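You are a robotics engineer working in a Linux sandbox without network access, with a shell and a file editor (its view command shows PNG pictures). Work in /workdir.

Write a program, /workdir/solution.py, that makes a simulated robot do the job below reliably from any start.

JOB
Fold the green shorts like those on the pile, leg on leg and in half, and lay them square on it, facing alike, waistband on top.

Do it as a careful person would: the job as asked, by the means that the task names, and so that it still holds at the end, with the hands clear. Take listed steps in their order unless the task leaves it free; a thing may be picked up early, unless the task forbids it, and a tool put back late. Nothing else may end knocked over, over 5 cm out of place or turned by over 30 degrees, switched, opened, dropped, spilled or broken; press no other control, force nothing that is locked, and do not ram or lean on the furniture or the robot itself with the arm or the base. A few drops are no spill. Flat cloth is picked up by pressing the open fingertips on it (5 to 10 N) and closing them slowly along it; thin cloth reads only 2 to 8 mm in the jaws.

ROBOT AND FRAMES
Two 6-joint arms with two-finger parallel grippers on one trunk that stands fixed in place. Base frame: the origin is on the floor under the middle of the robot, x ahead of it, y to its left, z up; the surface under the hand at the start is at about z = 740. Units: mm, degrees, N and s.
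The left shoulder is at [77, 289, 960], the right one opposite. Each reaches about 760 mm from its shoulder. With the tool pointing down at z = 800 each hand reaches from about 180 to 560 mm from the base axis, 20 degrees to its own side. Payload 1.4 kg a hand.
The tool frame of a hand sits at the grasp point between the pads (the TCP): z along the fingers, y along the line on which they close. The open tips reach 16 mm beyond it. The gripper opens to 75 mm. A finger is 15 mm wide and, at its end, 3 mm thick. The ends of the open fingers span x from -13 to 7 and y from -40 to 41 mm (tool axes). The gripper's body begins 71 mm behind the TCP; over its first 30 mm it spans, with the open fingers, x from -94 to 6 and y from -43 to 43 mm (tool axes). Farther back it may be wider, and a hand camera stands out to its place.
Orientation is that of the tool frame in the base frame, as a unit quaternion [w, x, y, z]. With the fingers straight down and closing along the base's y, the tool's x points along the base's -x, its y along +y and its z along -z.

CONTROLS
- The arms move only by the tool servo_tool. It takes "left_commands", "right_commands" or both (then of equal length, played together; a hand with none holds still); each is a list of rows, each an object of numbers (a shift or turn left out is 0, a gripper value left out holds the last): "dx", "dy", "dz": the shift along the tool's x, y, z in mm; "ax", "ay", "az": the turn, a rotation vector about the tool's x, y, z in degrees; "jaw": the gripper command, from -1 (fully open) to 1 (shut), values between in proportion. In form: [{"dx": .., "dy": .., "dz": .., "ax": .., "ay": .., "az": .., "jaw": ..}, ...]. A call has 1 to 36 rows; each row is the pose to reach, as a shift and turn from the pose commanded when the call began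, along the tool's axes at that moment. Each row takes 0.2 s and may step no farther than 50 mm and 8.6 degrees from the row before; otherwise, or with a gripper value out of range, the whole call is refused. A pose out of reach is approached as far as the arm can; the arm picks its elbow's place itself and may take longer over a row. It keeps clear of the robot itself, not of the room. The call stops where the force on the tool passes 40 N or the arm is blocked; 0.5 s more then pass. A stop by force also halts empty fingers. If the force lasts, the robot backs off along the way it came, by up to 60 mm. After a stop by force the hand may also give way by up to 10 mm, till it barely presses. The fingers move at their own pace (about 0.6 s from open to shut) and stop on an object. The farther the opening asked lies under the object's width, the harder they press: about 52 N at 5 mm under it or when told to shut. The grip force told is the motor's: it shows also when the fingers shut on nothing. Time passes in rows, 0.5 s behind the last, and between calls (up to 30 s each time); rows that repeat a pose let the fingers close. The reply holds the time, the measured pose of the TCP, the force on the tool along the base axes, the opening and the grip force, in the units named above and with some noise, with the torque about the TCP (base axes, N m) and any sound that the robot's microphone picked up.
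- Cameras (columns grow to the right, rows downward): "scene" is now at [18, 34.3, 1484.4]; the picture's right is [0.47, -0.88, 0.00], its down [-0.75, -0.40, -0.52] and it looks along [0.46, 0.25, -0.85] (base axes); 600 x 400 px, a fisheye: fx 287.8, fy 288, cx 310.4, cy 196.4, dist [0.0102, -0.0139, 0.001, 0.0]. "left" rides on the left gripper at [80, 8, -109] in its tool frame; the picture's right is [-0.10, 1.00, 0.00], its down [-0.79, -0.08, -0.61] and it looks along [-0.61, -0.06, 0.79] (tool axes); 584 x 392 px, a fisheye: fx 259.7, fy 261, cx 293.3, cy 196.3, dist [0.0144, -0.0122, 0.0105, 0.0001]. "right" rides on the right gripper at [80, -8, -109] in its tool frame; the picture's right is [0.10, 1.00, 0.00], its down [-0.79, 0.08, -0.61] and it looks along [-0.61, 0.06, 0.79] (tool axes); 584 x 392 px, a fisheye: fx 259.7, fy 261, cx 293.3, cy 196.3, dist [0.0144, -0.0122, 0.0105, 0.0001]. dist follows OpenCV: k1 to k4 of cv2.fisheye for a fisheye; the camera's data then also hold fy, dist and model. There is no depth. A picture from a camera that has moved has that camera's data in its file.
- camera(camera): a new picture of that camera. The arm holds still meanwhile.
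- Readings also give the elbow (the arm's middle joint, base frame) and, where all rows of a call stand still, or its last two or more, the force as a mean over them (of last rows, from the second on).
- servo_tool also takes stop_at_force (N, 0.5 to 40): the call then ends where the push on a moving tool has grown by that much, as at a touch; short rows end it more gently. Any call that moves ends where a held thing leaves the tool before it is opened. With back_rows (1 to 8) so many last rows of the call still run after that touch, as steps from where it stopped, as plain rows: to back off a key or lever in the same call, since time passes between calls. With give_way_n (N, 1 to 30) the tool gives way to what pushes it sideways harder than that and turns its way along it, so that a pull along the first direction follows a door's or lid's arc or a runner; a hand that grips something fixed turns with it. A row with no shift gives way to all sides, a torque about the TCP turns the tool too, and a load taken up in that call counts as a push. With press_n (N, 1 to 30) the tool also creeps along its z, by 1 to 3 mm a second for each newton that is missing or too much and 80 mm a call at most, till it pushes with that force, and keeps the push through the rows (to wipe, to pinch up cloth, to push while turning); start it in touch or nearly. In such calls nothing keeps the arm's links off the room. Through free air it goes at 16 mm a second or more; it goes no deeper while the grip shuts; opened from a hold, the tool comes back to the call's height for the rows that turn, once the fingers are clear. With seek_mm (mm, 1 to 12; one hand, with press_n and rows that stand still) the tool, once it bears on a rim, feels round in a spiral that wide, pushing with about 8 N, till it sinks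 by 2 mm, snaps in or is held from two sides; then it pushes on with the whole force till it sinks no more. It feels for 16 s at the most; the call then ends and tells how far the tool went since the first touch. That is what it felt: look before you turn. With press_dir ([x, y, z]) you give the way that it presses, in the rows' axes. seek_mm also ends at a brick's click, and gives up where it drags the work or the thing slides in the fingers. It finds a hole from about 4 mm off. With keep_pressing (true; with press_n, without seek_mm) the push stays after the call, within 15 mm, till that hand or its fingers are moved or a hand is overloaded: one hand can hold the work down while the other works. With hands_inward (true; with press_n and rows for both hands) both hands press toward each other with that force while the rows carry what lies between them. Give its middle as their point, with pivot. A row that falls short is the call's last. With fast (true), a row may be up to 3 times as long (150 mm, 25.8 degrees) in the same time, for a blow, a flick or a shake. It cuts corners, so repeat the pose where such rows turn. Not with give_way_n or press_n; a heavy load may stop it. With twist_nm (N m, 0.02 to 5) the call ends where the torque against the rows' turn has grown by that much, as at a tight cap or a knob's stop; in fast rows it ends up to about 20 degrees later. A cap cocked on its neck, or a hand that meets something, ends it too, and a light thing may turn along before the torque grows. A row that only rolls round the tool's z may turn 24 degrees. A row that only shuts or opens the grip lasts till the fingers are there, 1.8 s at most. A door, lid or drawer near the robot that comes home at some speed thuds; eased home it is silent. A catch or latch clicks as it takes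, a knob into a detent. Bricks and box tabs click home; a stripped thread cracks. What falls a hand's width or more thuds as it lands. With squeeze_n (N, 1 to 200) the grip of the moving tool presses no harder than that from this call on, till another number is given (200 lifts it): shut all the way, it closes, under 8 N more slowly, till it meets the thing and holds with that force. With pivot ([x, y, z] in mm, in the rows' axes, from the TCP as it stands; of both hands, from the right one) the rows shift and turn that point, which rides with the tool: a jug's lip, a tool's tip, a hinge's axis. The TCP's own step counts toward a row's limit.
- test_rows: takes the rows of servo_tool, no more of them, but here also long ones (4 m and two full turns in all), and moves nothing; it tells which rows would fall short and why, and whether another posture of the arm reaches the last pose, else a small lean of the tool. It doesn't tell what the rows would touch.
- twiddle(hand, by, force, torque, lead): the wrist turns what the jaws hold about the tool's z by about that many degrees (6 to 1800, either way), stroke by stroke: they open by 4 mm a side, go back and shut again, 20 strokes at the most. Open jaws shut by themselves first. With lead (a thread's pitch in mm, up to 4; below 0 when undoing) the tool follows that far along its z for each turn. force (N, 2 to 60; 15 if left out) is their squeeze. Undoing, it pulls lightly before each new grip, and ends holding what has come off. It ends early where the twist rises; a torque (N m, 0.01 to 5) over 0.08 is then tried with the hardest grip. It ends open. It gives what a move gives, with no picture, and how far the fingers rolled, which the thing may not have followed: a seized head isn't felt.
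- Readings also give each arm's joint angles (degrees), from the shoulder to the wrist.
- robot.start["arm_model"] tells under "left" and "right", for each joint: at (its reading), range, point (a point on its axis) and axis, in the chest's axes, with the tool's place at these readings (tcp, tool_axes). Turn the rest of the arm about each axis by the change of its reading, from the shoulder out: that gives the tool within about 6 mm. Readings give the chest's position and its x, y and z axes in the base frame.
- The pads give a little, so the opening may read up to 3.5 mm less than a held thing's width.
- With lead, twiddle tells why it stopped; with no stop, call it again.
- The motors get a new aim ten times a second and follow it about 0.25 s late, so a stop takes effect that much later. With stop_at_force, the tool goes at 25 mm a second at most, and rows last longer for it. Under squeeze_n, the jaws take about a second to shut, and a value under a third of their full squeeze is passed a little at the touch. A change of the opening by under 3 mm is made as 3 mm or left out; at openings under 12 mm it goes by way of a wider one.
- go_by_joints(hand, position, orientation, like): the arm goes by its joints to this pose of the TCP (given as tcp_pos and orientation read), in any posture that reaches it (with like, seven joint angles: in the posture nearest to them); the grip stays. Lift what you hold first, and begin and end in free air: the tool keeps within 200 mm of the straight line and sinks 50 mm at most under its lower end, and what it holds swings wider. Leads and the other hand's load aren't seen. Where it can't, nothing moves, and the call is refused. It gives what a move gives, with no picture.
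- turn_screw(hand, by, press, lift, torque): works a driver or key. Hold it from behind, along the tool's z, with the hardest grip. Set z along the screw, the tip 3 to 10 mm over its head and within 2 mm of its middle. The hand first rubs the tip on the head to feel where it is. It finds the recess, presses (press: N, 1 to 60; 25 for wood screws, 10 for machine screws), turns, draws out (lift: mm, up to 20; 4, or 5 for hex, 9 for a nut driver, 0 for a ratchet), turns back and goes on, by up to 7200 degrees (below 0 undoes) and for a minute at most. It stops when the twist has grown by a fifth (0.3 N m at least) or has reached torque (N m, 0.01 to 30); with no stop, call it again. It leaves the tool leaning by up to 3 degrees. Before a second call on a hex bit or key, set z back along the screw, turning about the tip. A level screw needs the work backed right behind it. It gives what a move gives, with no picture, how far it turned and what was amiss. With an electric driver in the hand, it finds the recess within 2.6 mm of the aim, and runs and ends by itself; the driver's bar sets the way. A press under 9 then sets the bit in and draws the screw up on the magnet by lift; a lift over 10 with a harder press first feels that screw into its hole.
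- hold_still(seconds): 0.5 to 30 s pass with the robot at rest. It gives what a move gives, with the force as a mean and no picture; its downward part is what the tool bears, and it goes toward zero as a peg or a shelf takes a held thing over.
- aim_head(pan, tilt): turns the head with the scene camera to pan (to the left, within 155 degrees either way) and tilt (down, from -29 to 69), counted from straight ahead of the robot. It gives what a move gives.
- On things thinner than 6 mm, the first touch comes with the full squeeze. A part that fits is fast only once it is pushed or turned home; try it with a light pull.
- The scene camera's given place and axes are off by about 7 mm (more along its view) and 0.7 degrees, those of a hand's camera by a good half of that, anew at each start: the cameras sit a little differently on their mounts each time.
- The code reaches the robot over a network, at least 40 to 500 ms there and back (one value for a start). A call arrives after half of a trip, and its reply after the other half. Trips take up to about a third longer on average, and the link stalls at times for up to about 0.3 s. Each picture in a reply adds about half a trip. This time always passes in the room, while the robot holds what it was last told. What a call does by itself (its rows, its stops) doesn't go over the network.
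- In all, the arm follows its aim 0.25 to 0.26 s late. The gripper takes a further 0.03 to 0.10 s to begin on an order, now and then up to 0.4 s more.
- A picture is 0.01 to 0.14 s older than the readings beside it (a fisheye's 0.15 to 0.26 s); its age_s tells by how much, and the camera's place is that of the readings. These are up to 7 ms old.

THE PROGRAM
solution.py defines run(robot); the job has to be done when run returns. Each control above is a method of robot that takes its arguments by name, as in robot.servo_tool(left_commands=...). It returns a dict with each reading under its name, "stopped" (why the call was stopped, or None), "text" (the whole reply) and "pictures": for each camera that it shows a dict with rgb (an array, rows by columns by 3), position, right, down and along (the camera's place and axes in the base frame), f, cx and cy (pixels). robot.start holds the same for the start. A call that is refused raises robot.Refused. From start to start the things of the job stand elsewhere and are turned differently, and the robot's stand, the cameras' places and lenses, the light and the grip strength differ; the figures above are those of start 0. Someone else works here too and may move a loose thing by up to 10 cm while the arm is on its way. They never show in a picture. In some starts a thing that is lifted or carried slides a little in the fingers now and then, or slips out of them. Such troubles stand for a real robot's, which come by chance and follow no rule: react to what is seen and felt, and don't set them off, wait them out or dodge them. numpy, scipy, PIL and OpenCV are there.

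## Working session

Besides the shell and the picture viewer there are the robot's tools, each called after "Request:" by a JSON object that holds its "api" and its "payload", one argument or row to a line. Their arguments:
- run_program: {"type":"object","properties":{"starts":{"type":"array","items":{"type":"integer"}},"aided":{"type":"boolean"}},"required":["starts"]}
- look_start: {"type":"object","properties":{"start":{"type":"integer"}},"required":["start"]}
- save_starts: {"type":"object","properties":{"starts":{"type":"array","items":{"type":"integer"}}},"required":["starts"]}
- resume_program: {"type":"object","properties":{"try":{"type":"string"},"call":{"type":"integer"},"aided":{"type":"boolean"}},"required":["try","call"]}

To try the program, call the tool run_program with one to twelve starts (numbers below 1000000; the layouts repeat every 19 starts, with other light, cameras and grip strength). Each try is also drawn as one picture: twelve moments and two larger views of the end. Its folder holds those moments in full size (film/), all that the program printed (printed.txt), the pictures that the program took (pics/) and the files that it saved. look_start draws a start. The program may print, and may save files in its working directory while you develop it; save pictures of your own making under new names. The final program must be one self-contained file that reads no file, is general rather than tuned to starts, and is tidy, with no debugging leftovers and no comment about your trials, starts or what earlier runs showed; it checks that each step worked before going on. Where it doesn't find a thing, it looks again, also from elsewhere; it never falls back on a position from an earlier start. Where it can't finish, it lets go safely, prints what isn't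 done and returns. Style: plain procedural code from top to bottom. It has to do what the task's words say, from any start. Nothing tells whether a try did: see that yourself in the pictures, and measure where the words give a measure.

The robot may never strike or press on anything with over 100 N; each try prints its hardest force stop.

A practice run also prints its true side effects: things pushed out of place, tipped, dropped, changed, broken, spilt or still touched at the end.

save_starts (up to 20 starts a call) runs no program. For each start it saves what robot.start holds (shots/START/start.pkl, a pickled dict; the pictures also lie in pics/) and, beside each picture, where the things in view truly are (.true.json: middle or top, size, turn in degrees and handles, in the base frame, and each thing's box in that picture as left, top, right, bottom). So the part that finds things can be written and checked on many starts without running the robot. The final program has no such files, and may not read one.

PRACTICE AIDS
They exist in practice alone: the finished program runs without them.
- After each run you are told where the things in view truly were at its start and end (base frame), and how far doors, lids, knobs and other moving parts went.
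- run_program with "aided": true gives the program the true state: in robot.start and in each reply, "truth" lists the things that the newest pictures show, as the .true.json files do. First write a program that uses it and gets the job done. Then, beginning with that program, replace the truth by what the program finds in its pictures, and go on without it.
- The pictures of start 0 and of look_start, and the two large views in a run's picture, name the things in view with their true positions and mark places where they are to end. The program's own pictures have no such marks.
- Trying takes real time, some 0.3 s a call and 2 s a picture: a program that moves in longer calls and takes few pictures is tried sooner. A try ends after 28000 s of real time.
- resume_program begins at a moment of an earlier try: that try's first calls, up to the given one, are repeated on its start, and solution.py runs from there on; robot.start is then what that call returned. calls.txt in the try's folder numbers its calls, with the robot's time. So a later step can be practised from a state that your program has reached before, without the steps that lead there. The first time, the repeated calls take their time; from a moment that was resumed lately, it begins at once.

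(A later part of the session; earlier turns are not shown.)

```bash
cd /workdir; cat src/b_see.py; cat dev/y4.py dev/tail.py dev/fin.py
```

```text
# ---------------------------------------------------------------- pictures

def project(pic, points):
    d = np.asarray(points, float) - pic["position"]
    x, y = d @ pic["right"], d @ pic["down"]
    r = np.hypot(x, y) + 1e-9
    t = np.arctan2(r, d @ pic["along"])
    t = t * np.polyval([*pic["dist"][::-1], 1], t ** 2)
    return np.stack([pic["cx"] + pic["f"] * t * x / r, pic["cy"] + pic["fy"] * t * y / r], -1)


def rays(pic, pixels):
    a, b = (pixels[..., 0] - pic["cx"]) / pic["f"], (pixels[..., 1] - pic["cy"]) / pic["fy"]
    t = bent = np.hypot(a, b) + 1e-9
    for _ in range(6):
        t = bent / np.polyval([*pic["dist"][::-1], 1], t ** 2)
    local = np.stack([a * np.sin(t) / bent, b * np.sin(t) / bent, np.cos(t)], -1)
    return local @ np.array([pic["right"], pic["down"], pic["along"]])


def on_plane(pic, pixels, z):
    d = rays(pic, pixels)
    return pic["position"] + d * ((z - pic["position"][2]) / np.minimum(d[..., 2], -1e-3))[..., None]


def remounted(pic, error):
    """The picture with its camera shifted by error[:3] and turned by error[3:], in the camera's axes."""
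    axes = np.array([pic["right"], pic["down"], pic["along"]]).T
    right, down, along = (axes @ Rotation.from_rotvec(error[3:], degrees=True).as_matrix()).T
    return dict(pic, position=pic["position"] + axes @ error[:3], right=right, down=down, along=along)


def sample(image, pixels):
    return map_coordinates(np.asarray(image, np.float32), [pixels[..., 1], pixels[..., 0]], order=1, mode="nearest")


def steepest(image, lines):
    """On each line of pixels: where the image rises most, and by how much."""
    rise = gaussian_filter1d(sample(image, lines), 3, axis=1, order=1, mode="nearest")
    return lines[np.arange(len(lines)), rise.argmax(1)], 10 * rise.max(1)


def tints(pic):
    """Greenness, warmth and lightness of each pixel, against the picture's own white."""
    rgb = cv2.GaussianBlur(pic["rgb"].astype(np.float32), (0, 0), 0.8) + 4
    pale = np.where(rgb.max(2) < 250, rgb.min(2), 0)
    r, g, b = np.log(rgb / np.median(rgb[pale >= np.percentile(pale, 92)], axis=0)).transpose(2, 0, 1)
    return (g - r) + 0.63 * (g - b), (g - b) - 0.63 * (g - r), np.exp((r + g + b) / 3)


def blobs(mask, share):
    """The connected parts of a mask that have at least this share of the largest one's area."""
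    mask = cv2.morphologyEx(mask.astype(np.uint8), cv2.MORPH_OPEN, np.ones((3, 3), np.uint8))
    _, labels, stats, _ = cv2.connectedComponentsWithStats(mask)
    areas = np.append(0, stats[1:, cv2.CC_STAT_AREA])
    return (areas >= max(share * areas.max(), 60))[labels]


def green_mask(pic):
    green, _, light = tints(pic)
    mask = (green > 0.16) & (light > 0.2)
    if mask.any():
        mask &= light > 0.5 * np.median(light[mask])
    return blobs(mask, 0.1)


def rim(mask, image, least):
    """The pixels, to a fraction, where the masked thing ends with a rise of the image."""
    contours = cv2.findContours(mask.astype(np.uint8), cv2.RETR_LIST, cv2.CHAIN_APPROX_NONE)[0]
    if not contours:
        return np.zeros((0, 2))
    at = np.vstack(contours)[:, 0]
    outward = -np.stack(np.gradient(cv2.GaussianBlur(mask.astype(np.float32), (0, 0), 1.5))[::-1], -1)[at[:, 1], at[:, 0]]
    outward /= np.linalg.norm(outward, axis=1, keepdims=True) + 1e-9
    pixels, rise = steepest(image, at[:, None] + outward[:, None] * np.arange(-2.5, 4, 0.25)[:, None])
    return pixels[rise > least * np.percentile(rise, 75)]


def green_rim(pic):
    rgb = pic["rgb"].astype(np.float32)
    return rim(green_mask(pic), rgb[..., 0] + rgb[..., 2], 0.25)


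def head_error(pic):
    """How the head camera sits on its mount, from the edges of the robot's base plate."""
    front, back, side, top = PLATE.values()
    edges = [((front, y), (1, 0)) for y in np.linspace(-390, 390, 40)]
    for s in (-1, 1):
        edges += [((back, s * y), (-1, 0)) for y in np.linspace(250, 390, 10)]
        edges += [((x, s * side), (0, s)) for x in (*np.linspace(-60, 10, 8), 122, 128, 134, 140)]
    points, normals = np.array([(*p, top) for p, _ in edges]), np.array([(*n, 0) for _, n in edges])
    error = np.zeros(6)
    for span in (24, 6):
        lines = project(remounted(pic, error), points[:, None] + normals[:, None] * np.arange(-span, span, 0.4)[:, None])
        pixels, _ = steepest(pic["rgb"].mean(2), lines)
        error = least_squares(lambda e: np.append(((on_plane(remounted(pic, e), pixels, top) - points) * normals).sum(1) / 1.5,
                                                  e / [4, 4, 8, 0.45, 0.45, 0.45]), error, loss="soft_l1").x
    return error


def outer_line(values):
    """Where the outermost dense row of these coordinates lies, and how many of them it holds."""
    grid = np.percentile(values, 98) + np.arange(-16, 3, 0.5)
    weight = np.exp(-0.5 * ((values - grid[:, None]) / 2.5) ** 2).sum(1)
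    return grid[weight.argmax()], weight.max()


def corner_of(points, guess, span):
    """The frame at the square corner of an outline whose edges face about this heading and to the left of it."""
    fits = [(outer_line(points @ unit(h)), outer_line(points @ unit(h + 90)), h) for h in guess + np.arange(-span, span, 0.5)]
    (far, _), (left, _), heading = max(fits, key=lambda f: f[0][1] + f[1][1])
    return far * unit(heading) + left * unit(heading + 90), heading


def waist_corner(points, frame):
    """A corner's frame, turned halfway to the run of the waistband and set on the outline's outer edges, or None."""
    along, across = own(frame, points)
    waist, crease = (along > -35) & (across < -25) & (across > -170), (across > -35) & (along > -235)
    if min(waist.sum(), crease.sum()) < 8:
        return None
    frame = frame[0], frame[1] - np.degrees(np.arctan(theilslopes(along[waist], across[waist])[0])) / 2
    along, across = own(frame, points)
    return place(frame, np.median(along[waist]), np.percentile(across[crease], 80), 0), frame[1]


def pile_mask(pic):
    """The pile's top piece: warm-coloured, and lying on the table to the right."""
    green, warm, light = tints(pic)
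    x, y, _ = on_plane(pic, np.stack(np.meshgrid(*map(np.arange, green.shape[::-1])), -1), TABLE + 2 * PIECE).transpose(2, 0, 1)
    near = (x > 130) & (x < 720) & (y < -150) & (y > -1000)
    ground = np.median(warm[near & (abs(green) < 0.1) & (warm < 0.2) & (light > 0.5)])
    mask = blobs((warm > ground + 0.13) & (abs(green) < 0.13) & (light > 0.35), 0)
    count, labels = cv2.connectedComponents(mask.astype(np.uint8))
    return blobs((np.bincount(labels[near], minlength=count) > 0.95 * np.bincount(labels.ravel()))[labels] & mask, 0.1)


def pile_outline(pic):
    rgb = pic["rgb"].astype(np.float32)
    return on_plane(pic, rim(pile_mask(pic), rgb[..., 2] - rgb[..., 0], 0.25), TABLE + PIECE + 2)


def draped_outline(pic, pile):
    """The outline of the folded shorts, which lie on the table, on the pile or across its edge."""
    pixels = rim(green_mask(pic), -tints(pic)[0], 0.2)
    points = on_plane(pic, pixels, TABLE + 10)
    for share in np.linspace(0, 1, 17):
        higher = on_plane(pic, pixels, TABLE + 10 + 2 * PIECE * share)
        along, across = own(pile["frame"], higher)
        beside = np.hypot((abs(along) - pile["length"] / 2).clip(0), (abs(across) - pile["width"] / 2).clip(0))
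        points[beside <= 60 * (1 - share)] = higher[beside <= 60 * (1 - share)]
    return points


def box_of(points, guess, span):
    """The frame at the middle of a folded garment's outline, with its length and width."""
    def straightness(heading):
        return sum(outer_line(points @ unit(heading + side))[1] for side in (0, 90, 180))
    heading = max(guess + np.arange(-span, span, 0.5), key=straightness)
    far, left, near = (outer_line(points @ unit(heading + side))[0] for side in (0, 90, 180))
    right = np.percentile(points @ unit(heading - 90), 99)
    return ((far - near) / 2 * unit(heading) + (left - right) / 2 * unit(heading + 90), heading), far + near, left + right


def leg_gap(points, frame, along):
    """The middle and width of the gap between the legs at this level; no width where none is seen."""
    a, c = own(frame, points)
    c = np.sort(c[(abs(a - along) < 15) & (abs(c) < 70)])
    if len(c) < 6:
        return 0., 0.
    split = (c[1] + c[-2]) / 2
    left, right = np.median(c[c >= split]), np.median(c[c <= split])
    return (left + right) / 2, left - right


def open_shorts(pic):
    """Shorts that lie open: their frame at the middle of the waist, length, width, and the gap between the legs."""
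    points = on_plane(pic, green_rim(pic), TABLE + 6)
    if len(points) < 150:
        return None
    heading = 0.
    for _ in range(2):
        left, right = (points[np.argmax(points @ unit(heading + side))] for side in (40, -40))
        heading = heading_of(left - right) - 90
    frame = (left + right) / 2, heading
    along, across = own(frame, points)
    length = -np.percentile(along[abs(across) < 130], 5)
    middle, gap = leg_gap(points, frame, HEM_GRIP - length)
    if not (350 < length < 650 and 280 < np.linalg.norm(left - right) < 520 and abs(heading) < 35):
        return None
    return {"frame": frame, "length": length, "width": np.ptp(across), "gap": gap,
            "hem": place(frame, HEM_GRIP - length, middle), "waist": place(frame, -WAIST_GRIP, 0)}


def slit_near(pic, frame):
    """From a frame's origin to the point between the legs where the hems are pinched: along, across, and the gap there."""
    points = on_plane(pic, green_rim(pic), frame[0][2])
    along, across = own(frame, points)
    hems = along[(abs(abs(across) - 70) < 28) & (abs(along + HEM_GRIP) < 45)]
    if len(hems) < 10:
        return None
    return np.median(hems) + HEM_GRIP, *leg_gap(points, frame, -8)


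def hem_edges(pic, frame):
    """How far ahead of a frame's origin the left and the right hem lie; nan for one that isn't seen."""
    along, across = own(frame, on_plane(pic, rim(green_mask(pic), -tints(pic)[0], 0.2), TABLE + 6))
    hems = [along[(abs(across - side) < 28) & (abs(along + 90) < 110)] for side in (70, -70)]
    return np.array([np.percentile(hem, 10) if len(hem) > 5 else np.nan for hem in hems])


def seam_offset(pic, frame, stretch, span):
    """How far to the left of a frame's origin a thin dark seam runs, over this stretch along it, or None."""
    along, across = np.meshgrid(np.arange(*stretch), np.arange(-span, span, 0.5), indexing="ij")
    grey = np.log(cv2.GaussianBlur(pic["rgb"].mean(2), (0, 0), 0.7) + 4)
    best = (0., None)
    for slant in np.arange(-0.3, 0.31, 0.02):
        points = frame[0] + along[..., None] * unit(frame[1]) + (across + slant * along)[..., None] * unit(frame[1] + 90)
        profile = sample(grey, project(pic, points)).mean(0)
        depth = np.minimum(profile[:-14], profile[14:]) - profile[7:-7]
        best = max(best, (depth.max(), across[0, 7 + depth.argmax()]), key=lambda b: b[0])
    return best[1] if best[0] > 0.02 else None


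def centre_seam(pic, frame):
    """How far to the left of a frame's origin the centre seam meets the waistband, or None."""
    band = seam_offset(pic, (frame[0], frame[1] - 90), (-60, 60), 60)
    return None if band is None else seam_offset(pic, (frame[0] + band * unit(frame[1]), frame[1]), (-24, -5), 35)


def hand_error(pic, pose):
    """How a hand's camera sits on its mount, from where it sees the tips of the open fingers."""
    tip, turn = pose
    light = tints(pic)[2]
    seen, expected = [], []
    for side in (-39.7, 39.7):
        x, y = np.meshgrid(np.arange(28, -25, -0.5), side + np.arange(-15, 15, 0.25), indexing="ij")
        pixels = project(pic, tip + np.stack([x, y, 0 * x], -1) @ turn.T)
        shade = sample(light, pixels)
        dark = shade < (np.percentile(shade, 3) + np.percentile(shade[:15], 20)) / 2
        row = min(np.argmax(dark.sum(1) >= 8) + 2, len(dark) - 1)
        if row < 5 or not 6 <= dark[row].sum() <= 40:
            return None
        seen.append(pixels[row][dark[row]].mean(0))
        expected.append(tip + turn @ [4.3, side, 0])
    fit = least_squares(lambda e: np.append((project(remounted(pic, e), expected) - seen) / 0.8, e / [3, 3, 5, 0.3, 0.3, 0.3]), np.zeros(6))
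    return fit.x if fit.cost < 12 else None
import os
_START = int(re.search(r"start(\d+)", os.getcwd()).group(1))
#VARIANTS#
globals().update(VARIANTS.get(_START, {}))
_get_ready = get_ready
def get_ready():
    print("V", VARIANTS.get(_START, {}))
    _get_ready()
_check_result = check_result
def check_result(pile):
    try:
        _check_result(pile)
    finally:
        h = pile["frame"][1]
        swing({"right": reach("right", place(pile["frame"], 40, 215, 850), h - 90, 35)})
        look("right")
        park("right")
_move = move
def move(ways, *a, **k):
    if globals().get("SNAP") and state.get("stage") == "lay_leg_on_leg" and len(ways) == 2 and len(ways["left"]) in (3, 6) and "jaw" not in k:
        for i in range(len(ways["left"])):
            ok = _move({h: w[i:i + 1] for h, w in ways.items()}, *a, **k)
            look("scene")
        return ok
    return _move(ways, *a, **k)

# ---- development logging
import pickle as _pk, time as _tm
np.set_printoptions(suppress=True, precision=1, linewidth=200)
_LOG = []
_print = print
def print(*a):
    with open("log.txt", "a") as f: _print(*a, file=f)
    if str(a[0]).startswith(("Not done", "Done", "!")): _print(*a)
_MARKS = {}
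_CALLS = [0]

class _Spy:
    def __init__(self, robot):
        self._r = robot; self.start = robot.start; self.Refused = robot.Refused; self.truth = {}
    def __getattr__(self, name):
        def call(**k):
            t = _tm.time()
            if _CALLS[0] not in _MARKS:
                _MARKS[_CALLS[0]] = (state.get("stage"), _pk.dumps(([], {k: v for k, v in state.items() if k not in ("robot", "reading")})))
                _pk.dump(_MARKS, open("marks.pkl", "wb"))
            try:
                r = getattr(self._r, name)(**k)
            except self._r.Refused as e:
                print("   REFUSED", name, e); raise
            _CALLS[0] += 1
            if name == "camera":
                cam = k["camera"]
                _LOG.append(dict(n=_CALLS[0], stage=state.get("stage"), cam=cam, pic=r["pictures"][cam], truth=r.get("truth"), mount=state["mount"][cam].copy(),
                                 reading={a: b for a, b in state["reading"].items() if a not in ("pictures", "text", "truth", "arm_model")}))
                msg = ""
                for x in r.get("truth") or []:
                    d = {a: np.array(b).round().astype(int).tolist() for a, b in x.items() if a in ("own_corners", "neck", "top_z", "centre", "yaw")}
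                    if self.truth.get(x["name"]) != d: msg += f"\n        TRUTH {x['name']} {d}"
                    self.truth[x["name"]] = d
                print(f"{_CALLS[0]:4d} look#{len(_LOG)-1} {cam}{msg}")
                with open("log.pkl", "ab") as f: _pk.dump(_LOG[-1], f)
            elif name != "aim_head":
                hs = [h for h in HANDS if h + "_commands" in k or k.get("hand") == h]
                old, state["reading"] = state["reading"], r
                out = []
                for h in hs:
                    p, R = read(h)
                    e = Rotation.from_matrix(R @ DOWN).as_euler("ZYX", degrees=True) * [1, -1, 1]
                    out.append(f"{h[0].upper()} {p.round().astype(int)} {e.round().astype(int)} F={np.round(r[h+'_force']).astype(int)} M={R[:,0] @ r[h+'_moment']:.2f} w={r[h+'_width']} g={r[h+'_grip_force']:.0f}")
                state["reading"] = old
                odd = [l for l in r["text"].split("\n") if l and not l.startswith(("left_", "right_", "clock", "chest", "head", "left joints allow", "right joints allow"))]
                print(f"{_CALLS[0]:4d} {name[:5]} t={r['clock']} [{_tm.time()-t:.0f}s]", " | ".join(out), r["stopped"] or "", ("TEXT " + " ".join(odd)[:300]) if odd else "")
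            return r
        return call

def _short(v):
    if isinstance(v, dict): return {k: _short(x) for k, x in v.items() if k not in ("outline", "rgb")}
    if isinstance(v, (tuple, list)): return [_short(x) for x in v]
    if isinstance(v, np.ndarray) and v.size > 9: return "."
    if isinstance(v, (np.ndarray, float, np.floating)): return np.round(v, 1).tolist()
    return v

def _trace(name, stage=False):
    f = globals()[name]
    def g(*a, **k):
        if stage:
            state["stage"] = name
            _MARKS[_CALLS[0]] = (name, _pk.dumps(([x for x in a if not callable(x)], {k: v for k, v in state.items() if k not in ("robot", "reading")})))
            _pk.dump(_MARKS, open("marks.pkl", "wb"))
            print("=====", name, "after call", _CALLS[0])
        r = f(*a, **k)
        if name == "tow_plan": print("      plan from", _short(a), "dist", round(r[1]), "end", _short(r[0][-1]))
        elif not stage: print("     ", name, _short(r))
        return r
    globals()[name] = g

for _n in STAGES: _trace(_n, True)
for _n in TRACED: _trace(_n)
_run = run

def run(robot):
    spy = _Spy(robot)
    if RESUME is None:
        return _run(spy)
    _CALLS[0] = RESUME[0]
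    args, saved = _pk.loads(RESUME[1])
    state.update({"adrift": set(), **saved}, robot=spy, reading=robot.start)
    if "left_tcp_pos" not in robot.start:
        state["reading"] = spy.hold_still(seconds=0.5)
    try:
        resumed(*args)
    except (Failed, robot.Refused) as trouble:
        print("Not done:", trouble)


def snap(*cams):
    for c in cams: look(c)
# fin.py RUNPREFIX ncols : last head picture round the pile, with the pile's true outline
exec(open('dev/ld.py').read())
ims=[]; n=int(sys.argv[2])
for pre in sys.argv[1].split(','):
  for d in sorted(glob.glob(f'runs/{pre}*')):
    L=[r for r in load(d[5:]) if r['cam']=='scene']
    r=L[-1]; T={t['name']:t for q in L for t in q['truth'] or []}
    tops=[t for k,t in T.items() if k.startswith('folded')]
    if tops:
        b=max(tops,key=lambda t:t['centre'][2]); fr=(np.array(b['centre'],float),b['yaw']+90)
    else:
        fr=pile_in(pic_of(L[1]))['frame']
    c=fr[0]
    im,px=canvas(pic_of(r),782,c[0]-220,c[0]+220,c[1]-230,c[1]+230,460/(1900//n))
    im=np.clip(im*(215/np.percentile(im,90)),0,255).astype(np.uint8)
    rect(im,px,fr,-139,139,-158.5,158.5,(255,0,255))
    if 'green shorts' in T:
        t=T['green shorts']
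        for q,col in zip([*t['own_corners'],t['neck'],*t['corners'][:2]],[(255,0,0),(0,0,255),(0,0,255),(255,0,0),(0,255,255),(255,255,255),(255,255,255)]): cv2.circle(im,px(q),3,col,1,cv2.LINE_AA)
        Q=np.array(own(fr,np.array([*t['own_corners'],t['neck'],*t['corners']],float))).T
        f=lambda q:' '.join(f'({a:.0f},{c:.0f})' for a,c in q)
        a,c=own(fr,on_plane(pic_of(r),rim(green_mask(pic_of(r)),-tints(pic_of(r))[0],0.2),780))
        print(d[5:],'mid',f([own(fr,np.array(t['centre'],float))]),'hems',f(Q[:2]),'waist',f(Q[2:5]),'fold',f(Q[5:7]),f'L {np.ptp(Q[:,0]):.0f} W {np.ptp(Q[:,1]):.0f} seen a {a.min():.0f}..{a.max():.0f} c {c.min():.0f}..{c.max():.0f} top',t['top_z'])
    cv2.putText(im,d[5:],(4,14),0,0.5,(0,0,255),1); ims.append(im)
sheet(ims,n)
```

```bash
cd /workdir; cat dev/g1.py dev/g2.py dev/g3.py dev/g4.py dev/ld.py; ls runs | tail -20; ls runs/090_start142; cat dev/variants.py
```

```text
# blind stretch data
exec(open('dev/ld.py').read())
import ast
D=[]
for d in sorted(sum([glob.glob(f'runs/{p}*') for p in sys.argv[1].split(',')],[])):
    A=load(d[5:]); txt=open(d+'/log.txt').read(); txt=txt[txt.index('===== lay_on_pile'):txt.index('===== flatten_bundle')]
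    T={t['name']:t for q in A for t in q['truth'] or []}
    b=max([t for k,t in T.items() if k.startswith('folded')],key=lambda t:t['centre'][2]); fr=(np.array(b['centre'],float)*[1,1,0],b['yaw']+90)
    pile=pile_in(pic_of([r for r in A if r['cam']=='scene' and r['stage']=='flatten_crease'][-1]))
    looks=[]
    for r in A:
        if r['cam']=='scene' and r['stage'] in ('lay_on_pile','flatten_bundle','check_result'):
            t=[t for t in r['truth'] if t['name']=='green shorts'][0]; Q=np.array([*t['own_corners'],t['neck'],*t['corners']],float)
            state['reading']=r['reading']; tw=heading_of(Q[4]-Q[2])-90; pic=pic_of(r); B=bundle_in(pic,pile,tw+3)
            looks.append(dict(n=r['n'],stage=r['stage'],Q=Q,mid=np.array(t['centre'],float)*[1,1,0],tw=tw,tip=read('right')[0],turn=read('right')[1],F=B['frame'],P=B['outline'],
                              pic={k:v for k,v in pic.items() if k!='rgb'},pixels=rim(green_mask(pic),-tints(pic)[0],0.2)))
    moves=[(int(m[1]),np.array(m[2].split(),float)) for m in re.finditer(r'(\d+) servo t=\S+ \S+ R \[([^\]]*)\].* w=(\d\.\d|1\d\.\d) ',txt)]
    plans=[(float(m[1]),ast.literal_eval(m[2]),txt[:m.start()].count(' servo ')) for m in re.finditer(r'dist (\d+) end (\[.*\])',txt)]
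    D.append(dict(d=d[5:],fr=fr,pile=pile,looks=looks,moves=moves,plans=plans))
pickle.dump(D,open('dev/g1.pkl','wb'))
exec(open('dev/ld.py').read())
D=pickle.load(open('dev/g1.pkl','rb'))
def reg(y,name,**X):
    A=np.array([np.ones(len(y)),*X.values()]).T; b=np.linalg.lstsq(A,y,rcond=None)[0]; res=y-A@b
    H=np.diag(A@np.linalg.pinv(A)); loo=np.sqrt(((res/(1-H))**2).mean())
    s=np.sqrt((res**2).sum()/(len(y)-A.shape[1])); se=s*np.sqrt(np.diag(np.linalg.inv(A.T@A)))
    print(f'{name:8s} sd {y.std(ddof=1):.2f} -> loo {loo:.2f}  c {b[0]:.2f}',' '.join(f'{k} {v:.2f}±{e:.2f}' for k,v,e in zip(X,b[1:],se[1:])))
    return res
R=[]
for r in D:
    L=[l for l in r['looks'] if l['stage']=='lay_on_pile']; k=max(i for i in range(len(L)-1) if L[i+1]['n']-L[i]['n']>2)
    a,b=L[k],L[k+1]; r['a'],r['b'],r['e']=a,b,r['looks'][-1]; r['k']=k; r['L']=L
    r['path']=[a['tip'],*[p for n,p in r['moves'] if a['n']<n<b['n']]]
    i=sum(n<b['n'] for n,p in r['moves'])-1; r['plan']=[p for p in r['plans'] if p[2]==i][-1][1]
def roll(h,path,Dg=-128,A=235):
    for p,q in zip(path,path[1:]):
        for _ in range(6): h+=np.degrees((q-p)/6@unit(h+Dg+90)/A)
    return h
if __name__=='__main__' and len(sys.argv)<2:
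  for r in D:
    a,b,fr=r['a'],r['b'],r['fr']
    ga,gb=np.array(own((a['mid'],a['tw']),a['tip'])),np.array(own((b['mid'],b['tw']),b['tip']))
    g0=np.array(own((r['L'][0]['mid'],r['L'][0]['tw']),r['L'][0]['tip']))
    tr=np.array(own((np.array(r['plan'][0]),fr[1]),b['tip']))
    print(f"{r['d']:13s} pile {fr[1]:4.0f} r {np.linalg.norm((b['tip']-FOOT['right'])[:2]):4.0f} grip {g0.round()} {ga.round()} change {(gb-ga).round()} track {tr.round()} h0 {a['tw']-fr[1]:5.1f} seen+{a['F'][1]-a['tw']:4.1f} h err {b['tw']-roll(a['F'][1],r['path']):5.1f} seen mid {np.round(own(a['F'],a['mid']))} end {np.round(own(fr,b['mid']))}")
import sys; sys.argv.append('x')
exec(open('dev/g2.py').read())
import itertools
g=lambda f:np.array([f(r) for r in D],float)
pp=lambda r,p:own((r['fr'][0],r['fr'][1]-128),p)[1]   # perp (forward-right positive)
dg=lambda r,p:own((r['fr'][0],r['fr'][1]-128),p)[0]
def prev(r): return r['L'][r['k']-1]
def first_grip(r): return np.array(own(r['L'][0]['F'],r['L'][0]['tip']))
def model_mid(r):
    a=r['a']; grip=np.array(own(a['F'],a['tip']))+[144,146]+TOW_STRETCH; h=roll(a['F'][1],r['path'])
    return place((r['b']['tip'],h),*-grip)
X=dict(h0=g(lambda r:r['a']['F'][1]-r['fr'][1]), gp=g(lambda r:np.array(own(r['a']['F'],r['a']['tip']))@unit(-38)[:2]), gd=g(lambda r:np.array(own(r['a']['F'],r['a']['tip']))@unit(-128)[:2]),
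 g0p=g(lambda r:first_grip(r)@unit(-38)[:2]), last=g(lambda r:(heading_of(r['a']['tip']-prev(r)['tip'])-r['a']['F'][1]+128+180)%360-180),
 steer=g(lambda r:(heading_of(r['b']['tip']-r['a']['tip'])-r['a']['F'][1]+128+180)%360-180), dist=g(lambda r:np.linalg.norm((r['b']['tip']-r['a']['tip'])[:2])),
 pile=g(lambda r:r['fr'][1]), rad=g(lambda r:np.linalg.norm((r['b']['tip']-FOOT['right'])[:2])), az=g(lambda r:heading_of(r['b']['tip']-FOOT['right'])-r['fr'][1]),
 cp=g(lambda r:pp(r,r['a']['F'][0])), tp=g(lambda r:pp(r,r['a']['tip'])), ep=g(lambda r:pp(r,r['b']['tip'])),
 hdev=g(lambda r:np.mean([l['F'][1]-roll(k['F'][1],[k['tip'],l['tip']]) for k,l in zip(r['L'][1:r['k']],r['L'][2:r['k']+1]) ])),
 hlast=g(lambda r:r['a']['F'][1]-roll(prev(r)['F'][1],[prev(r)['tip'],r['a']['tip']])))
Y=dict(perp=g(lambda r:pp(r,r['b']['mid'])-pp(r,model_mid(r))), h=g(lambda r:r['b']['tw']-roll(r['a']['F'][1],r['path'])), diag=g(lambda r:dg(r,r['b']['mid'])-dg(r,model_mid(r))),
  mperp=g(lambda r:pp(r,model_mid(r))), tperp=g(lambda r:pp(r,r['b']['mid'])), fperp=g(lambda r:pp(r,r['e']['mid'])-pp(r,r['b']['mid'])))
def loo(y,ks):
    A=np.array([np.ones(len(y)),*[X[k] for k in ks]]).T; H=A@np.linalg.pinv(A); return np.sqrt((((y-H@y)/(1-np.diag(H)))**2).mean())
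if __name__=='__main__':
  for name,y in Y.items():
    print('==',name,y.mean().round(1),y.std().round(1))
    for n in (1,2,3):
        for ks in sorted(itertools.combinations(X,n),key=lambda ks:loo(y,ks))[:2]: reg(y,name,**{k:X[k] for k in ks})
  for r,*v in zip(D,*Y.values(),X['gp'],X['last'],X['steer'],X['hdev'],X['hlast']): print(f"{r['d']:13s}",np.round(v,1))
import sys; sys.argv.append('x')
exec(open('dev/g2.py').read())
# per step on the table: steering, turn (true and seen), pivot slip
for r in D[-18:]:
    L=r['L'][:r['k']+2]; L=[l for i,l in enumerate(L) if i==0 or np.linalg.norm(l['tip']-L[i-1]['tip'])>5]
    out=[]
    for a,b in zip(L,L[1:]):
        path=[a['tip'],*[p for n,p in r['moves'] if a['n']<n<b['n']]]
        st=(heading_of(b['tip']-a['tip'])-(a['tw']+b['tw'])/2+128+180)%360-180
        hem=lambda l:heading_of(l['Q'][4]-l['mid'])
        out.append(f"{np.linalg.norm((b['tip']-a['tip'])[:2]):3.0f}/{st:3.0f}: {b['tw']-roll(a['tw'],path):4.1f} {hem(b)-hem(a)-(b['tw']-a['tw']):4.1f}")
    print(f"{r['d']:13s}",' | '.join(out))
import glob,pickle,sys
exec(''.join(open(f).read() for f in sorted(glob.glob('src/*.py'))))
exec(open('dev/plot.py').read())
np.set_printoptions(suppress=True, precision=1, linewidth=200)
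def load(run):
    out=[]
    with open(f'runs/{run}/log.pkl','rb') as f:
        while True:
            try: out.append(pickle.load(f))
            except EOFError: return out
def pic_of(r): return remounted(r['pic'],r['mount'])
089_start126
089_start128
089_start129
089_start130
089_start131
089_start132
090_start133
090_start134
090_start135
090_start136
090_start137
090_start139
090_start141
090_start142
090_start143
090_start147
090_start149
090_start150
091_start142
092_start142
calls.txt
film
film.png
log.pkl
log.txt
marks.pkl
pics
printed.txt
solution.py
VARIANTS = {}
```

```bash
cd /workdir; python3 dev/g3.py 2>&1 | head -90; python3 dev/g2.py | tail -32; python3 dev/fin.py 089,090 6
```

```text
== perp -16.1 7.4
perp     sd 7.58 -> loo 6.52  c -3.55 ep 0.48±0.13
perp     sd 7.58 -> loo 6.93  c -11.69 last 0.20±0.07
perp     sd 7.58 -> loo 4.97  c -12.46 last 0.38±0.06 hlast -3.12±0.59
perp     sd 7.58 -> loo 6.17  c -13.02 gp 0.49±0.14 rad 0.04±0.01
perp     sd 7.58 -> loo 4.37  c -6.15 last 0.31±0.06 ep 0.28±0.09 hlast -2.69±0.54
perp     sd 7.58 -> loo 4.51  c 0.14 gp 0.29±0.11 last 0.33±0.06 hlast -2.86±0.54
== h 0.4 2.3
h        sd 2.39 -> loo 2.10  c -1.17 last -0.07±0.02
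h        sd 2.39 -> loo 2.26  c 6.58 rad -0.01±0.00
h        sd 2.39 -> loo 1.87  c -4.87 last -0.12±0.02 tp -0.07±0.03
h        sd 2.39 -> loo 1.97  c -2.29 last -0.11±0.03 steer 0.10±0.04
h        sd 2.39 -> loo 1.90  c -2.38 last -0.14±0.03 steer 0.12±0.04 hlast 0.41±0.23
h        sd 2.39 -> loo 1.90  c -4.68 last -0.13±0.03 tp -0.07±0.03 hlast 0.13±0.23
== diag -1.1 6.0
diag     sd 6.16 -> loo 5.63  c -21.65 gp -0.44±0.12
diag     sd 6.16 -> loo 5.88  c -28.00 g0p -0.50±0.18
diag     sd 6.16 -> loo 5.00  c -29.61 rad 0.04±0.01 ep -0.39±0.09
diag     sd 6.16 -> loo 5.12  c -34.62 gp -0.44±0.11 rad 0.03±0.01
diag     sd 6.16 -> loo 4.83  c -34.55 rad 0.05±0.01 ep -0.41±0.09 hlast -0.77±0.50
diag     sd 6.16 -> loo 4.91  c -19.10 dist -0.07±0.05 rad 0.04±0.01 ep -0.39±0.09
== mperp -2.8 6.7
mperp    sd 6.79 -> loo 3.84  c -3.52 cp 0.22±0.03
mperp    sd 6.79 -> loo 6.29  c -2.10 h0 -0.62±0.23
mperp    sd 6.79 -> loo 3.42  c -4.56 h0 0.64±0.19 cp 0.32±0.04
mperp    sd 6.79 -> loo 3.43  c 0.49 cp 0.21±0.02 tp 0.11±0.04
mperp    sd 6.79 -> loo 2.52  c -14.72 h0 4.99±0.84 steer 1.32±0.25 cp 0.81±0.10
mperp    sd 6.79 -> loo 2.67  c -10.33 gp -0.66±0.07 steer 1.09±0.09 tp 0.73±0.05
== tperp -18.9 10.4
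tperp    sd 10.63 -> loo 8.26  c -19.82 cp 0.28±0.06
tperp    sd 10.63 -> loo 8.84  c -0.72 ep 0.70±0.17
tperp    sd 10.63 -> loo 6.49  c -4.67 cp 0.24±0.05 ep 0.58±0.12
tperp    sd 10.63 -> loo 7.33  c 2.67 steer 1.20±0.19 tp 0.69±0.12
tperp    sd 10.63 -> loo 5.71  c -20.02 steer 1.18±0.15 rad 0.06±0.01 tp 0.80±0.09
tperp    sd 10.63 -> loo 5.72  c -11.80 pile 0.41±0.10 ep 0.63±0.12 hlast -3.89±0.67
== fperp -2.4 2.5
fperp    sd 2.52 -> loo 2.46  c 0.44 ep 0.11±0.05
fperp    sd 2.52 -> loo 2.48  c -8.30 rad 0.01±0.01
fperp    sd 2.52 -> loo 2.14  c 3.47 last 0.10±0.03 tp 0.10±0.03
fperp    sd 2.52 -> loo 2.22  c -11.75 rad 0.02±0.01 hlast -0.62±0.23
fperp    sd 2.52 -> loo 1.92  c 2.55 last 0.13±0.03 tp 0.08±0.03 hlast -0.63±0.24
fperp    sd 2.52 -> loo 2.01  c -9.68 az -0.14±0.03 tp 0.07±0.03 hlast -0.68±0.26
086_start10   [ -8.9  -2.6   7.6 -10.3 -19.3   0.2 -47.9  -8.5   4.7  -2.3  -1.7]
086_start13   [-16.1   0.3  -4.3  -8.4 -24.5  -0.9 -47.1 -43.9 -25.4  -6.4  -3.7]
086_start3    [-12.2  -3.   -4.2  -8.8 -21.   -0.  -45.4  -8.4   7.7  -2.9  -0.5]
086_start9    [-13.8   1.2  20.2 -12.2 -26.   -2.8 -65.4  -1.3   0.3   0.   -0.5]
088_start114  [-19.1   2.4  -1.  -10.7 -29.8  -2.9 -44.1  -7.6   6.5  -1.9  -1.3]
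088_start118  [ -7.3   0.   -5.2 -11.3 -18.6  -4.7 -30.8 -10.1  15.2  -3.4  -1.6]
088_start119  [-28.3  -1.8   3.6  -9.7 -38.   -6.1 -54.6 -35.2  -3.4  -4.2  -1.1]
088_start121  [-12.3   1.    2.9 -12.5 -24.8  -4.1 -43.5 -19.4  16.9  -2.6   0.2]
088_start122  [-22.8   2.5  -7.  -11.2 -34.   -4.  -43.2 -39.6  -2.4  -2.2  -1.9]
088_start125  [-17.8   0.6   2.9 -11.1 -29.   -5.9 -49.3 -13.8  -0.6  -2.8   0.6]
089_start126  [-20.    1.6   8.    3.5 -16.5  -2.2 -46.  -51.4 -18.7  -6.3  -2.5]
089_start128  [-19.3   5.9  -1.3   4.5 -14.8  -4.4 -55.6 -47.1   7.4  -7.   -3.4]
089_start129  [-29.6  -0.6  -3.6  -1.2 -30.8  -1.9 -61.4 -16.6  -4.5  -0.3   0.8]
089_start130  [-23.8  -0.4  -3.6  -0.8 -24.6  -0.8 -45.3 -11.9   3.9  -1.2   1.4]
089_start131  [-15.6   1.5  -2.5   5.4 -10.2  -2.3 -52.  -44.8  -4.6  -8.8  -5.3]
089_start132  [-21.3   4.   -1.3   1.3 -20.   -3.7 -48.7 -15.9  25.6  -4.4  -1.7]
090_start133  [ -6.7  -1.5  -8.9   2.4  -4.3   0.3 -33.9  -8.3   9.3  -2.   -1.3]
090_start134  [-19.2   2.7 -10.1   0.2 -19.   -6.7 -41.3 -17.    8.8  -1.7  -1.5]
090_start135  [ -5.1  -2.5  -5.2   1.7  -3.4   2.4 -30.1  -1.5  10.8  -3.6  -2.3]
090_start136  [ -8.2  -2.   -3.6  -0.5  -8.7  -1.1 -36.2  -7.9  10.9  -2.5  -2.1]
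090_start137  [-28.    2.3  -5.5  -0.9 -28.9  -5.  -47.  -33.3  -8.2   0.6   1.4]
090_start139  [-24.1   1.3  -8.9  -3.6 -27.8  -2.  -44.  -47.  -16.9  -1.   -1.9]
090_start141  [-15.8   4.6  -0.6  -2.6 -18.4  -4.4 -45.4 -38.2   6.5  -2.5  -1.3]
090_start142  [  2.8  -3.1   1.7   5.7   8.5   3.4 -43.4  -2.4  10.   -1.1  -2.8]
090_start143  [-12.1  -3.    1.9   5.2  -6.8   0.8 -49.6   2.3  12.4  -2.8   0.4]
090_start147  [-19.1   1.2   1.6   9.3  -9.8  -1.  -56.7 -46.7  -0.2  -4.8  -5.4]
090_start149  [-14.5  -0.9  -2.3  -7.  -21.4  -4.5 -43.9   4.5   7.7  -2.6   1.2]
090_start150  [-13.   -0.   -1.9   5.1  -7.8  -2.1 -45.5 -46.4  -3.4  -5.1  -4.5]
086_start10   pile   25 r  578 grip [ -96. -106.] [-89. -94.] change [-11.  -8.] track [3. 2.] h0   2.8 seen+-0.8 h err  -2.6 seen mid [-154. -137.] end [-10.  18.]
086_start13   pile  -22 r  284 grip [ -95. -105.] [ -94. -102.] change [-14. -10.] track [-0.  3.] h0  10.5 seen+ 1.8 h err   0.3 seen mid [-146. -136.] end [-8. 29.]
086_start3    pile   13 r  506 grip [ -82. -103.] [-89. -96.] change [-11. -15.] track [1. 0.] h0   1.2 seen+ 0.6 h err  -3.0 seen mid [-148. -135.] end [-6. 26.]
086_start9    pile   26 r  643 grip [-99. -95.] [-116. -103.] change [-12.   0.] track [ 2. -3.] h0   6.4 seen+-0.6 h err   1.2 seen mid [-161. -143.] end [-25.  10.]
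088_start114  pile   12 r  478 grip [-96. -99.] [ -99. -106.] change [-13. -11.] track [3. 2.] h0   4.2 seen+-1.9 h err   2.4 seen mid [-151. -135.] end [-14.  31.]
088_start118  pile    5 r  406 grip [-87. -97.] [ -94. -115.] change [-15. -10.] track [ 2. -0.] h0  -1.9 seen+ 0.2 h err   0.0 seen mid [-142. -138.] end [-4. 25.]
088_start119  pile  -13 r  381 grip [ -90. -104.] [ -94. -107.] change [ -6. -11.] track [1. 1.] h0   1.6 seen+ 4.1 h err  -1.8 seen mid [-152. -134.] end [-24.  31.]
088_start121  pile   13 r  427 grip [ -95. -104.] [-97. -96.] change [ -9. -10.] track [2. 1.] h0  -2.4 seen+ 0.3 h err   1.0 seen mid [-144. -143.] end [-13.  24.]
088_start122  pile    9 r  455 grip [ -91. -100.] [-101. -114.] change [-14. -11.] track [3. 1.] h0   4.5 seen+ 1.3 h err   2.5 seen mid [-144. -134.] end [-14.  37.]
088_start125  pile    4 r  514 grip [ -94. -100.] [ -96. -103.] change [-16. -13.] track [9. 9.] h0   5.5 seen+ 1.1 h err   0.6 seen mid [-154. -141.] end [-10.  35.]
089_start126  pile    6 r  465 grip [ -94. -108.] [ -96. -101.] change [-6. -5.] track [2. 4.] h0   5.1 seen+ 1.7 h err   1.6 seen mid [-147. -141.] end [-5. 21.]
089_start128  pile    4 r  417 grip [-100.  -89.] [-99. -78.] change [-10.  -5.] track [2. 2.] h0  -6.1 seen+-0.3 h err   5.9 seen mid [-142. -138.] end [ 1. 25.]
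089_start129  pile   22 r  496 grip [-93. -96.] [-96. -99.] change [-10. -13.] track [4. 6.] h0   1.4 seen+ 3.2 h err  -0.6 seen mid [-152. -132.] end [-7. 41.]
089_start130  pile   22 r  532 grip [ -88. -104.] [-80. -92.] change [ -9. -13.] track [5. 2.] h0   0.6 seen+ 1.7 h err  -0.4 seen mid [-149. -132.] end [-5. 34.]
089_start131  pile   -4 r  373 grip [-89. -84.] [-91. -75.] change [-2. -6.] track [1. 5.] h0  -3.6 seen+ 1.7 h err   1.5 seen mid [-135. -135.] end [ 5. 23.]
089_start132  pile    5 r  378 grip [-94. -95.] [-93. -81.] change [ -5. -10.] track [-1.  0.] h0  -9.1 seen+-1.1 h err   4.0 seen mid [-142. -136.] end [-5. 27.]
090_start133  pile   12 r  494 grip [ -97. -108.] [ -99. -115.] change [-10. -12.] track [0. 0.] h0  -2.3 seen+ 0.1 h err  -1.5 seen mid [-138. -134.] end [ 8. 17.]
090_start134  pile    8 r  492 grip [ -93. -101.] [ -98. -115.] change [-16.  -8.] track [3. 6.] h0  -4.4 seen+ 2.1 h err   2.7 seen mid [-140. -132.] end [ 0. 31.]
090_start135  pile   -2 r  524 grip [ -90. -111.] [ -94. -123.] change [-14. -12.] track [2. 3.] h0  -4.4 seen+ 1.3 h err  -2.5 seen mid [-144. -138.] end [13. 22.]
090_start136  pile   13 r  519 grip [ -90. -115.] [ -93. -113.] change [-13. -11.] track [2. 2.] h0  -4.3 seen+ 2.0 h err  -2.0 seen mid [-143. -139.] end [ 9. 26.]
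090_start137  pile    5 r  401 grip [ -90. -103.] [-100. -117.] change [-14. -12.] track [1. 0.] h0   5.2 seen+ 2.6 h err   2.3 seen mid [-147. -135.] end [-12.  31.]
090_start139  pile  -14 r  407 grip [ -97. -105.] [-100. -112.] change [ -7. -12.] track [-2.  0.] h0   5.5 seen+ 3.1 h err   1.3 seen mid [-137. -133.] end [-8. 35.]
090_start141  pile    9 r  454 grip [-99. -86.] [-105. -100.] change [-15.  -9.] track [4. 2.] h0   0.4 seen+-1.0 h err   4.6 seen mid [-145. -142.] end [-0. 29.]
090_start142  pile   26 r  658 grip [ -95. -107.] [-106. -122.] change [-17.  -1.] track [ 8. -6.] h0  -1.4 seen+ 0.9 h err  -3.1 seen mid [-147. -135.] end [15.  5.]
090_start143  pile   25 r  577 grip [ -87. -103.] [-86. -88.] change [-9. -9.] track [3. 0.] h0  -2.8 seen+ 0.5 h err  -3.0 seen mid [-150. -134.] end [ 2. 13.]
090_start147  pile    4 r  422 grip [ -94. -103.] [-95. -90.] change [-11.  -5.] track [-1.  0.] h0  -6.5 seen+ 2.3 h err   1.2 seen mid [-148. -137.] end [ 0. 16.]
090_start149  pile   22 r  529 grip [-89. -94.] [-79. -83.] change [ -9. -11.] track [-6. -3.] h0  -2.0 seen+ 1.2 h err  -0.9 seen mid [-145. -136.] end [-11.  21.]
090_start150  pile   -4 r  382 grip [-87. -98.] [-86. -86.] change [-6. -5.] track [1. 2.] h0  -1.8 seen+ 1.8 h err  -0.0 seen mid [-139. -134.] end [ 2. 15.]
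089_start126 mid (-13,14) hems (59,-155) (27,-160) waist (144,-26) (146,-24) (139,156) fold (-131,137) (-140,-138) L 286 W 316 seen a -142..158 c -155..171 top 805.0
089_start128 mid (-10,19) hems (54,-176) (15,-167) waist (148,-11) (137,-32) (136,155) fold (-148,-118) (54,-176) L 295 W 341 seen a -147..154 c -161..176 top 802.0
089_start129 mid (-23,24) hems (46,-143) (40,-139) waist (130,-39) (143,-14) (127,152) fold (-145,149) (-134,-130) L 288 W 305 seen a -146..141 c -148..172 top 795.0
089_start130 mid (-12,25) hems (74,-128) (57,-128) waist (141,-24) (145,-22) (136,162) fold (-138,146) (-117,-126) L 284 W 290 seen a -145..147 c -129..176 top 806.0
089_start131 mid (1,22) hems (75,-150) (46,-150) waist (148,-18) (144,-32) (145,146) fold (-123,-117) (75,-150) L 271 W 306 seen a -136..160 c -149..172 top 804.0
089_start132 mid (-14,20) hems (60,-151) (16,-166) waist (141,-17) (139,-24) (135,156) fold (-128,146) (-152,-125) L 294 W 328 seen a -150..145 c -152..174 top 802.0
090_start133 mid (0,7) hems (106,-131) (66,-156) waist (146,-44) (140,-48) (146,136) fold (-122,137) (-122,-135) L 268 W 294 seen a -127..155 c -147..148 top 808.0
090_start134 mid (-19,18) hems (80,-133) (60,-146) waist (126,-48) (134,-4) (114,145) fold (-140,145) (-134,-138) L 274 W 305 seen a -147..131 c -145..168 top 795.0
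090_start135 mid (2,4) hems (87,-148) (62,-173) waist (159,-50) (160,-25) (149,142) fold (-127,124) (-111,-165) L 287 W 315 seen a -129..161 c -155..152 top 798.0
090_start136 mid (-6,8) hems (79,-160) (43,-164) waist (141,-54) (152,-21) (145,133) fold (-119,133) (-123,-146) L 275 W 306 seen a -138..152 c -149..157 top 803.0
090_start137 mid (-28,19) hems (43,-152) (37,-152) waist (126,-32) (134,-8) (113,159) fold (-148,140) (-134,-141) L 282 W 320 seen a -152..133 c -156..177 top 798.0
090_start139 mid (-17,27) hems (86,-132) (56,-145) waist (129,-22) (124,-1) (118,171) fold (-137,-127) (86,-132) L 267 W 315 seen a -148..133 c -137..175 top 802.0
090_start141 mid (-18,14) hems (53,-165) (27,-166) waist (138,-18) (136,-27) (122,156) fold (-133,146) (-139,-138) L 277 W 324 seen a -143..145 c -157..174 top 803.0
090_start142 mid (13,-2) hems (85,-173) (61,-174) waist (176,-49) (159,-41) (152,133) fold (-113,108) (-105,-168) L 289 W 307 seen a -114..170 c -169..146 top 801.0
090_start143 mid (-5,3) hems (68,-165) (40,-159) waist (149,-50) (150,-49) (151,134) fold (-130,120) (-125,-139) L 281 W 299 seen a -133..153 c -165..153 top 804.0
090_start147 mid (-9,7) hems (62,-167) (36,-171) waist (143,-42) (144,-43) (143,145) fold (-120,139) (-132,-142) L 277 W 316 seen a -142..155 c -169..155 top 801.0
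090_start149 mid (-16,22) hems (48,-143) (35,-153) waist (134,-29) (139,-24) (139,153) fold (-126,149) (-137,-128) L 276 W 307 seen a -144..141 c -155..172 top 808.0
090_start150 mid (-7,6) hems (67,-156) (53,-164) waist (141,-46) (141,-41) (143,137) fold (-135,-128) (67,-156) L 278 W 302 seen a -137..153 c -153..152 top 805.0
```

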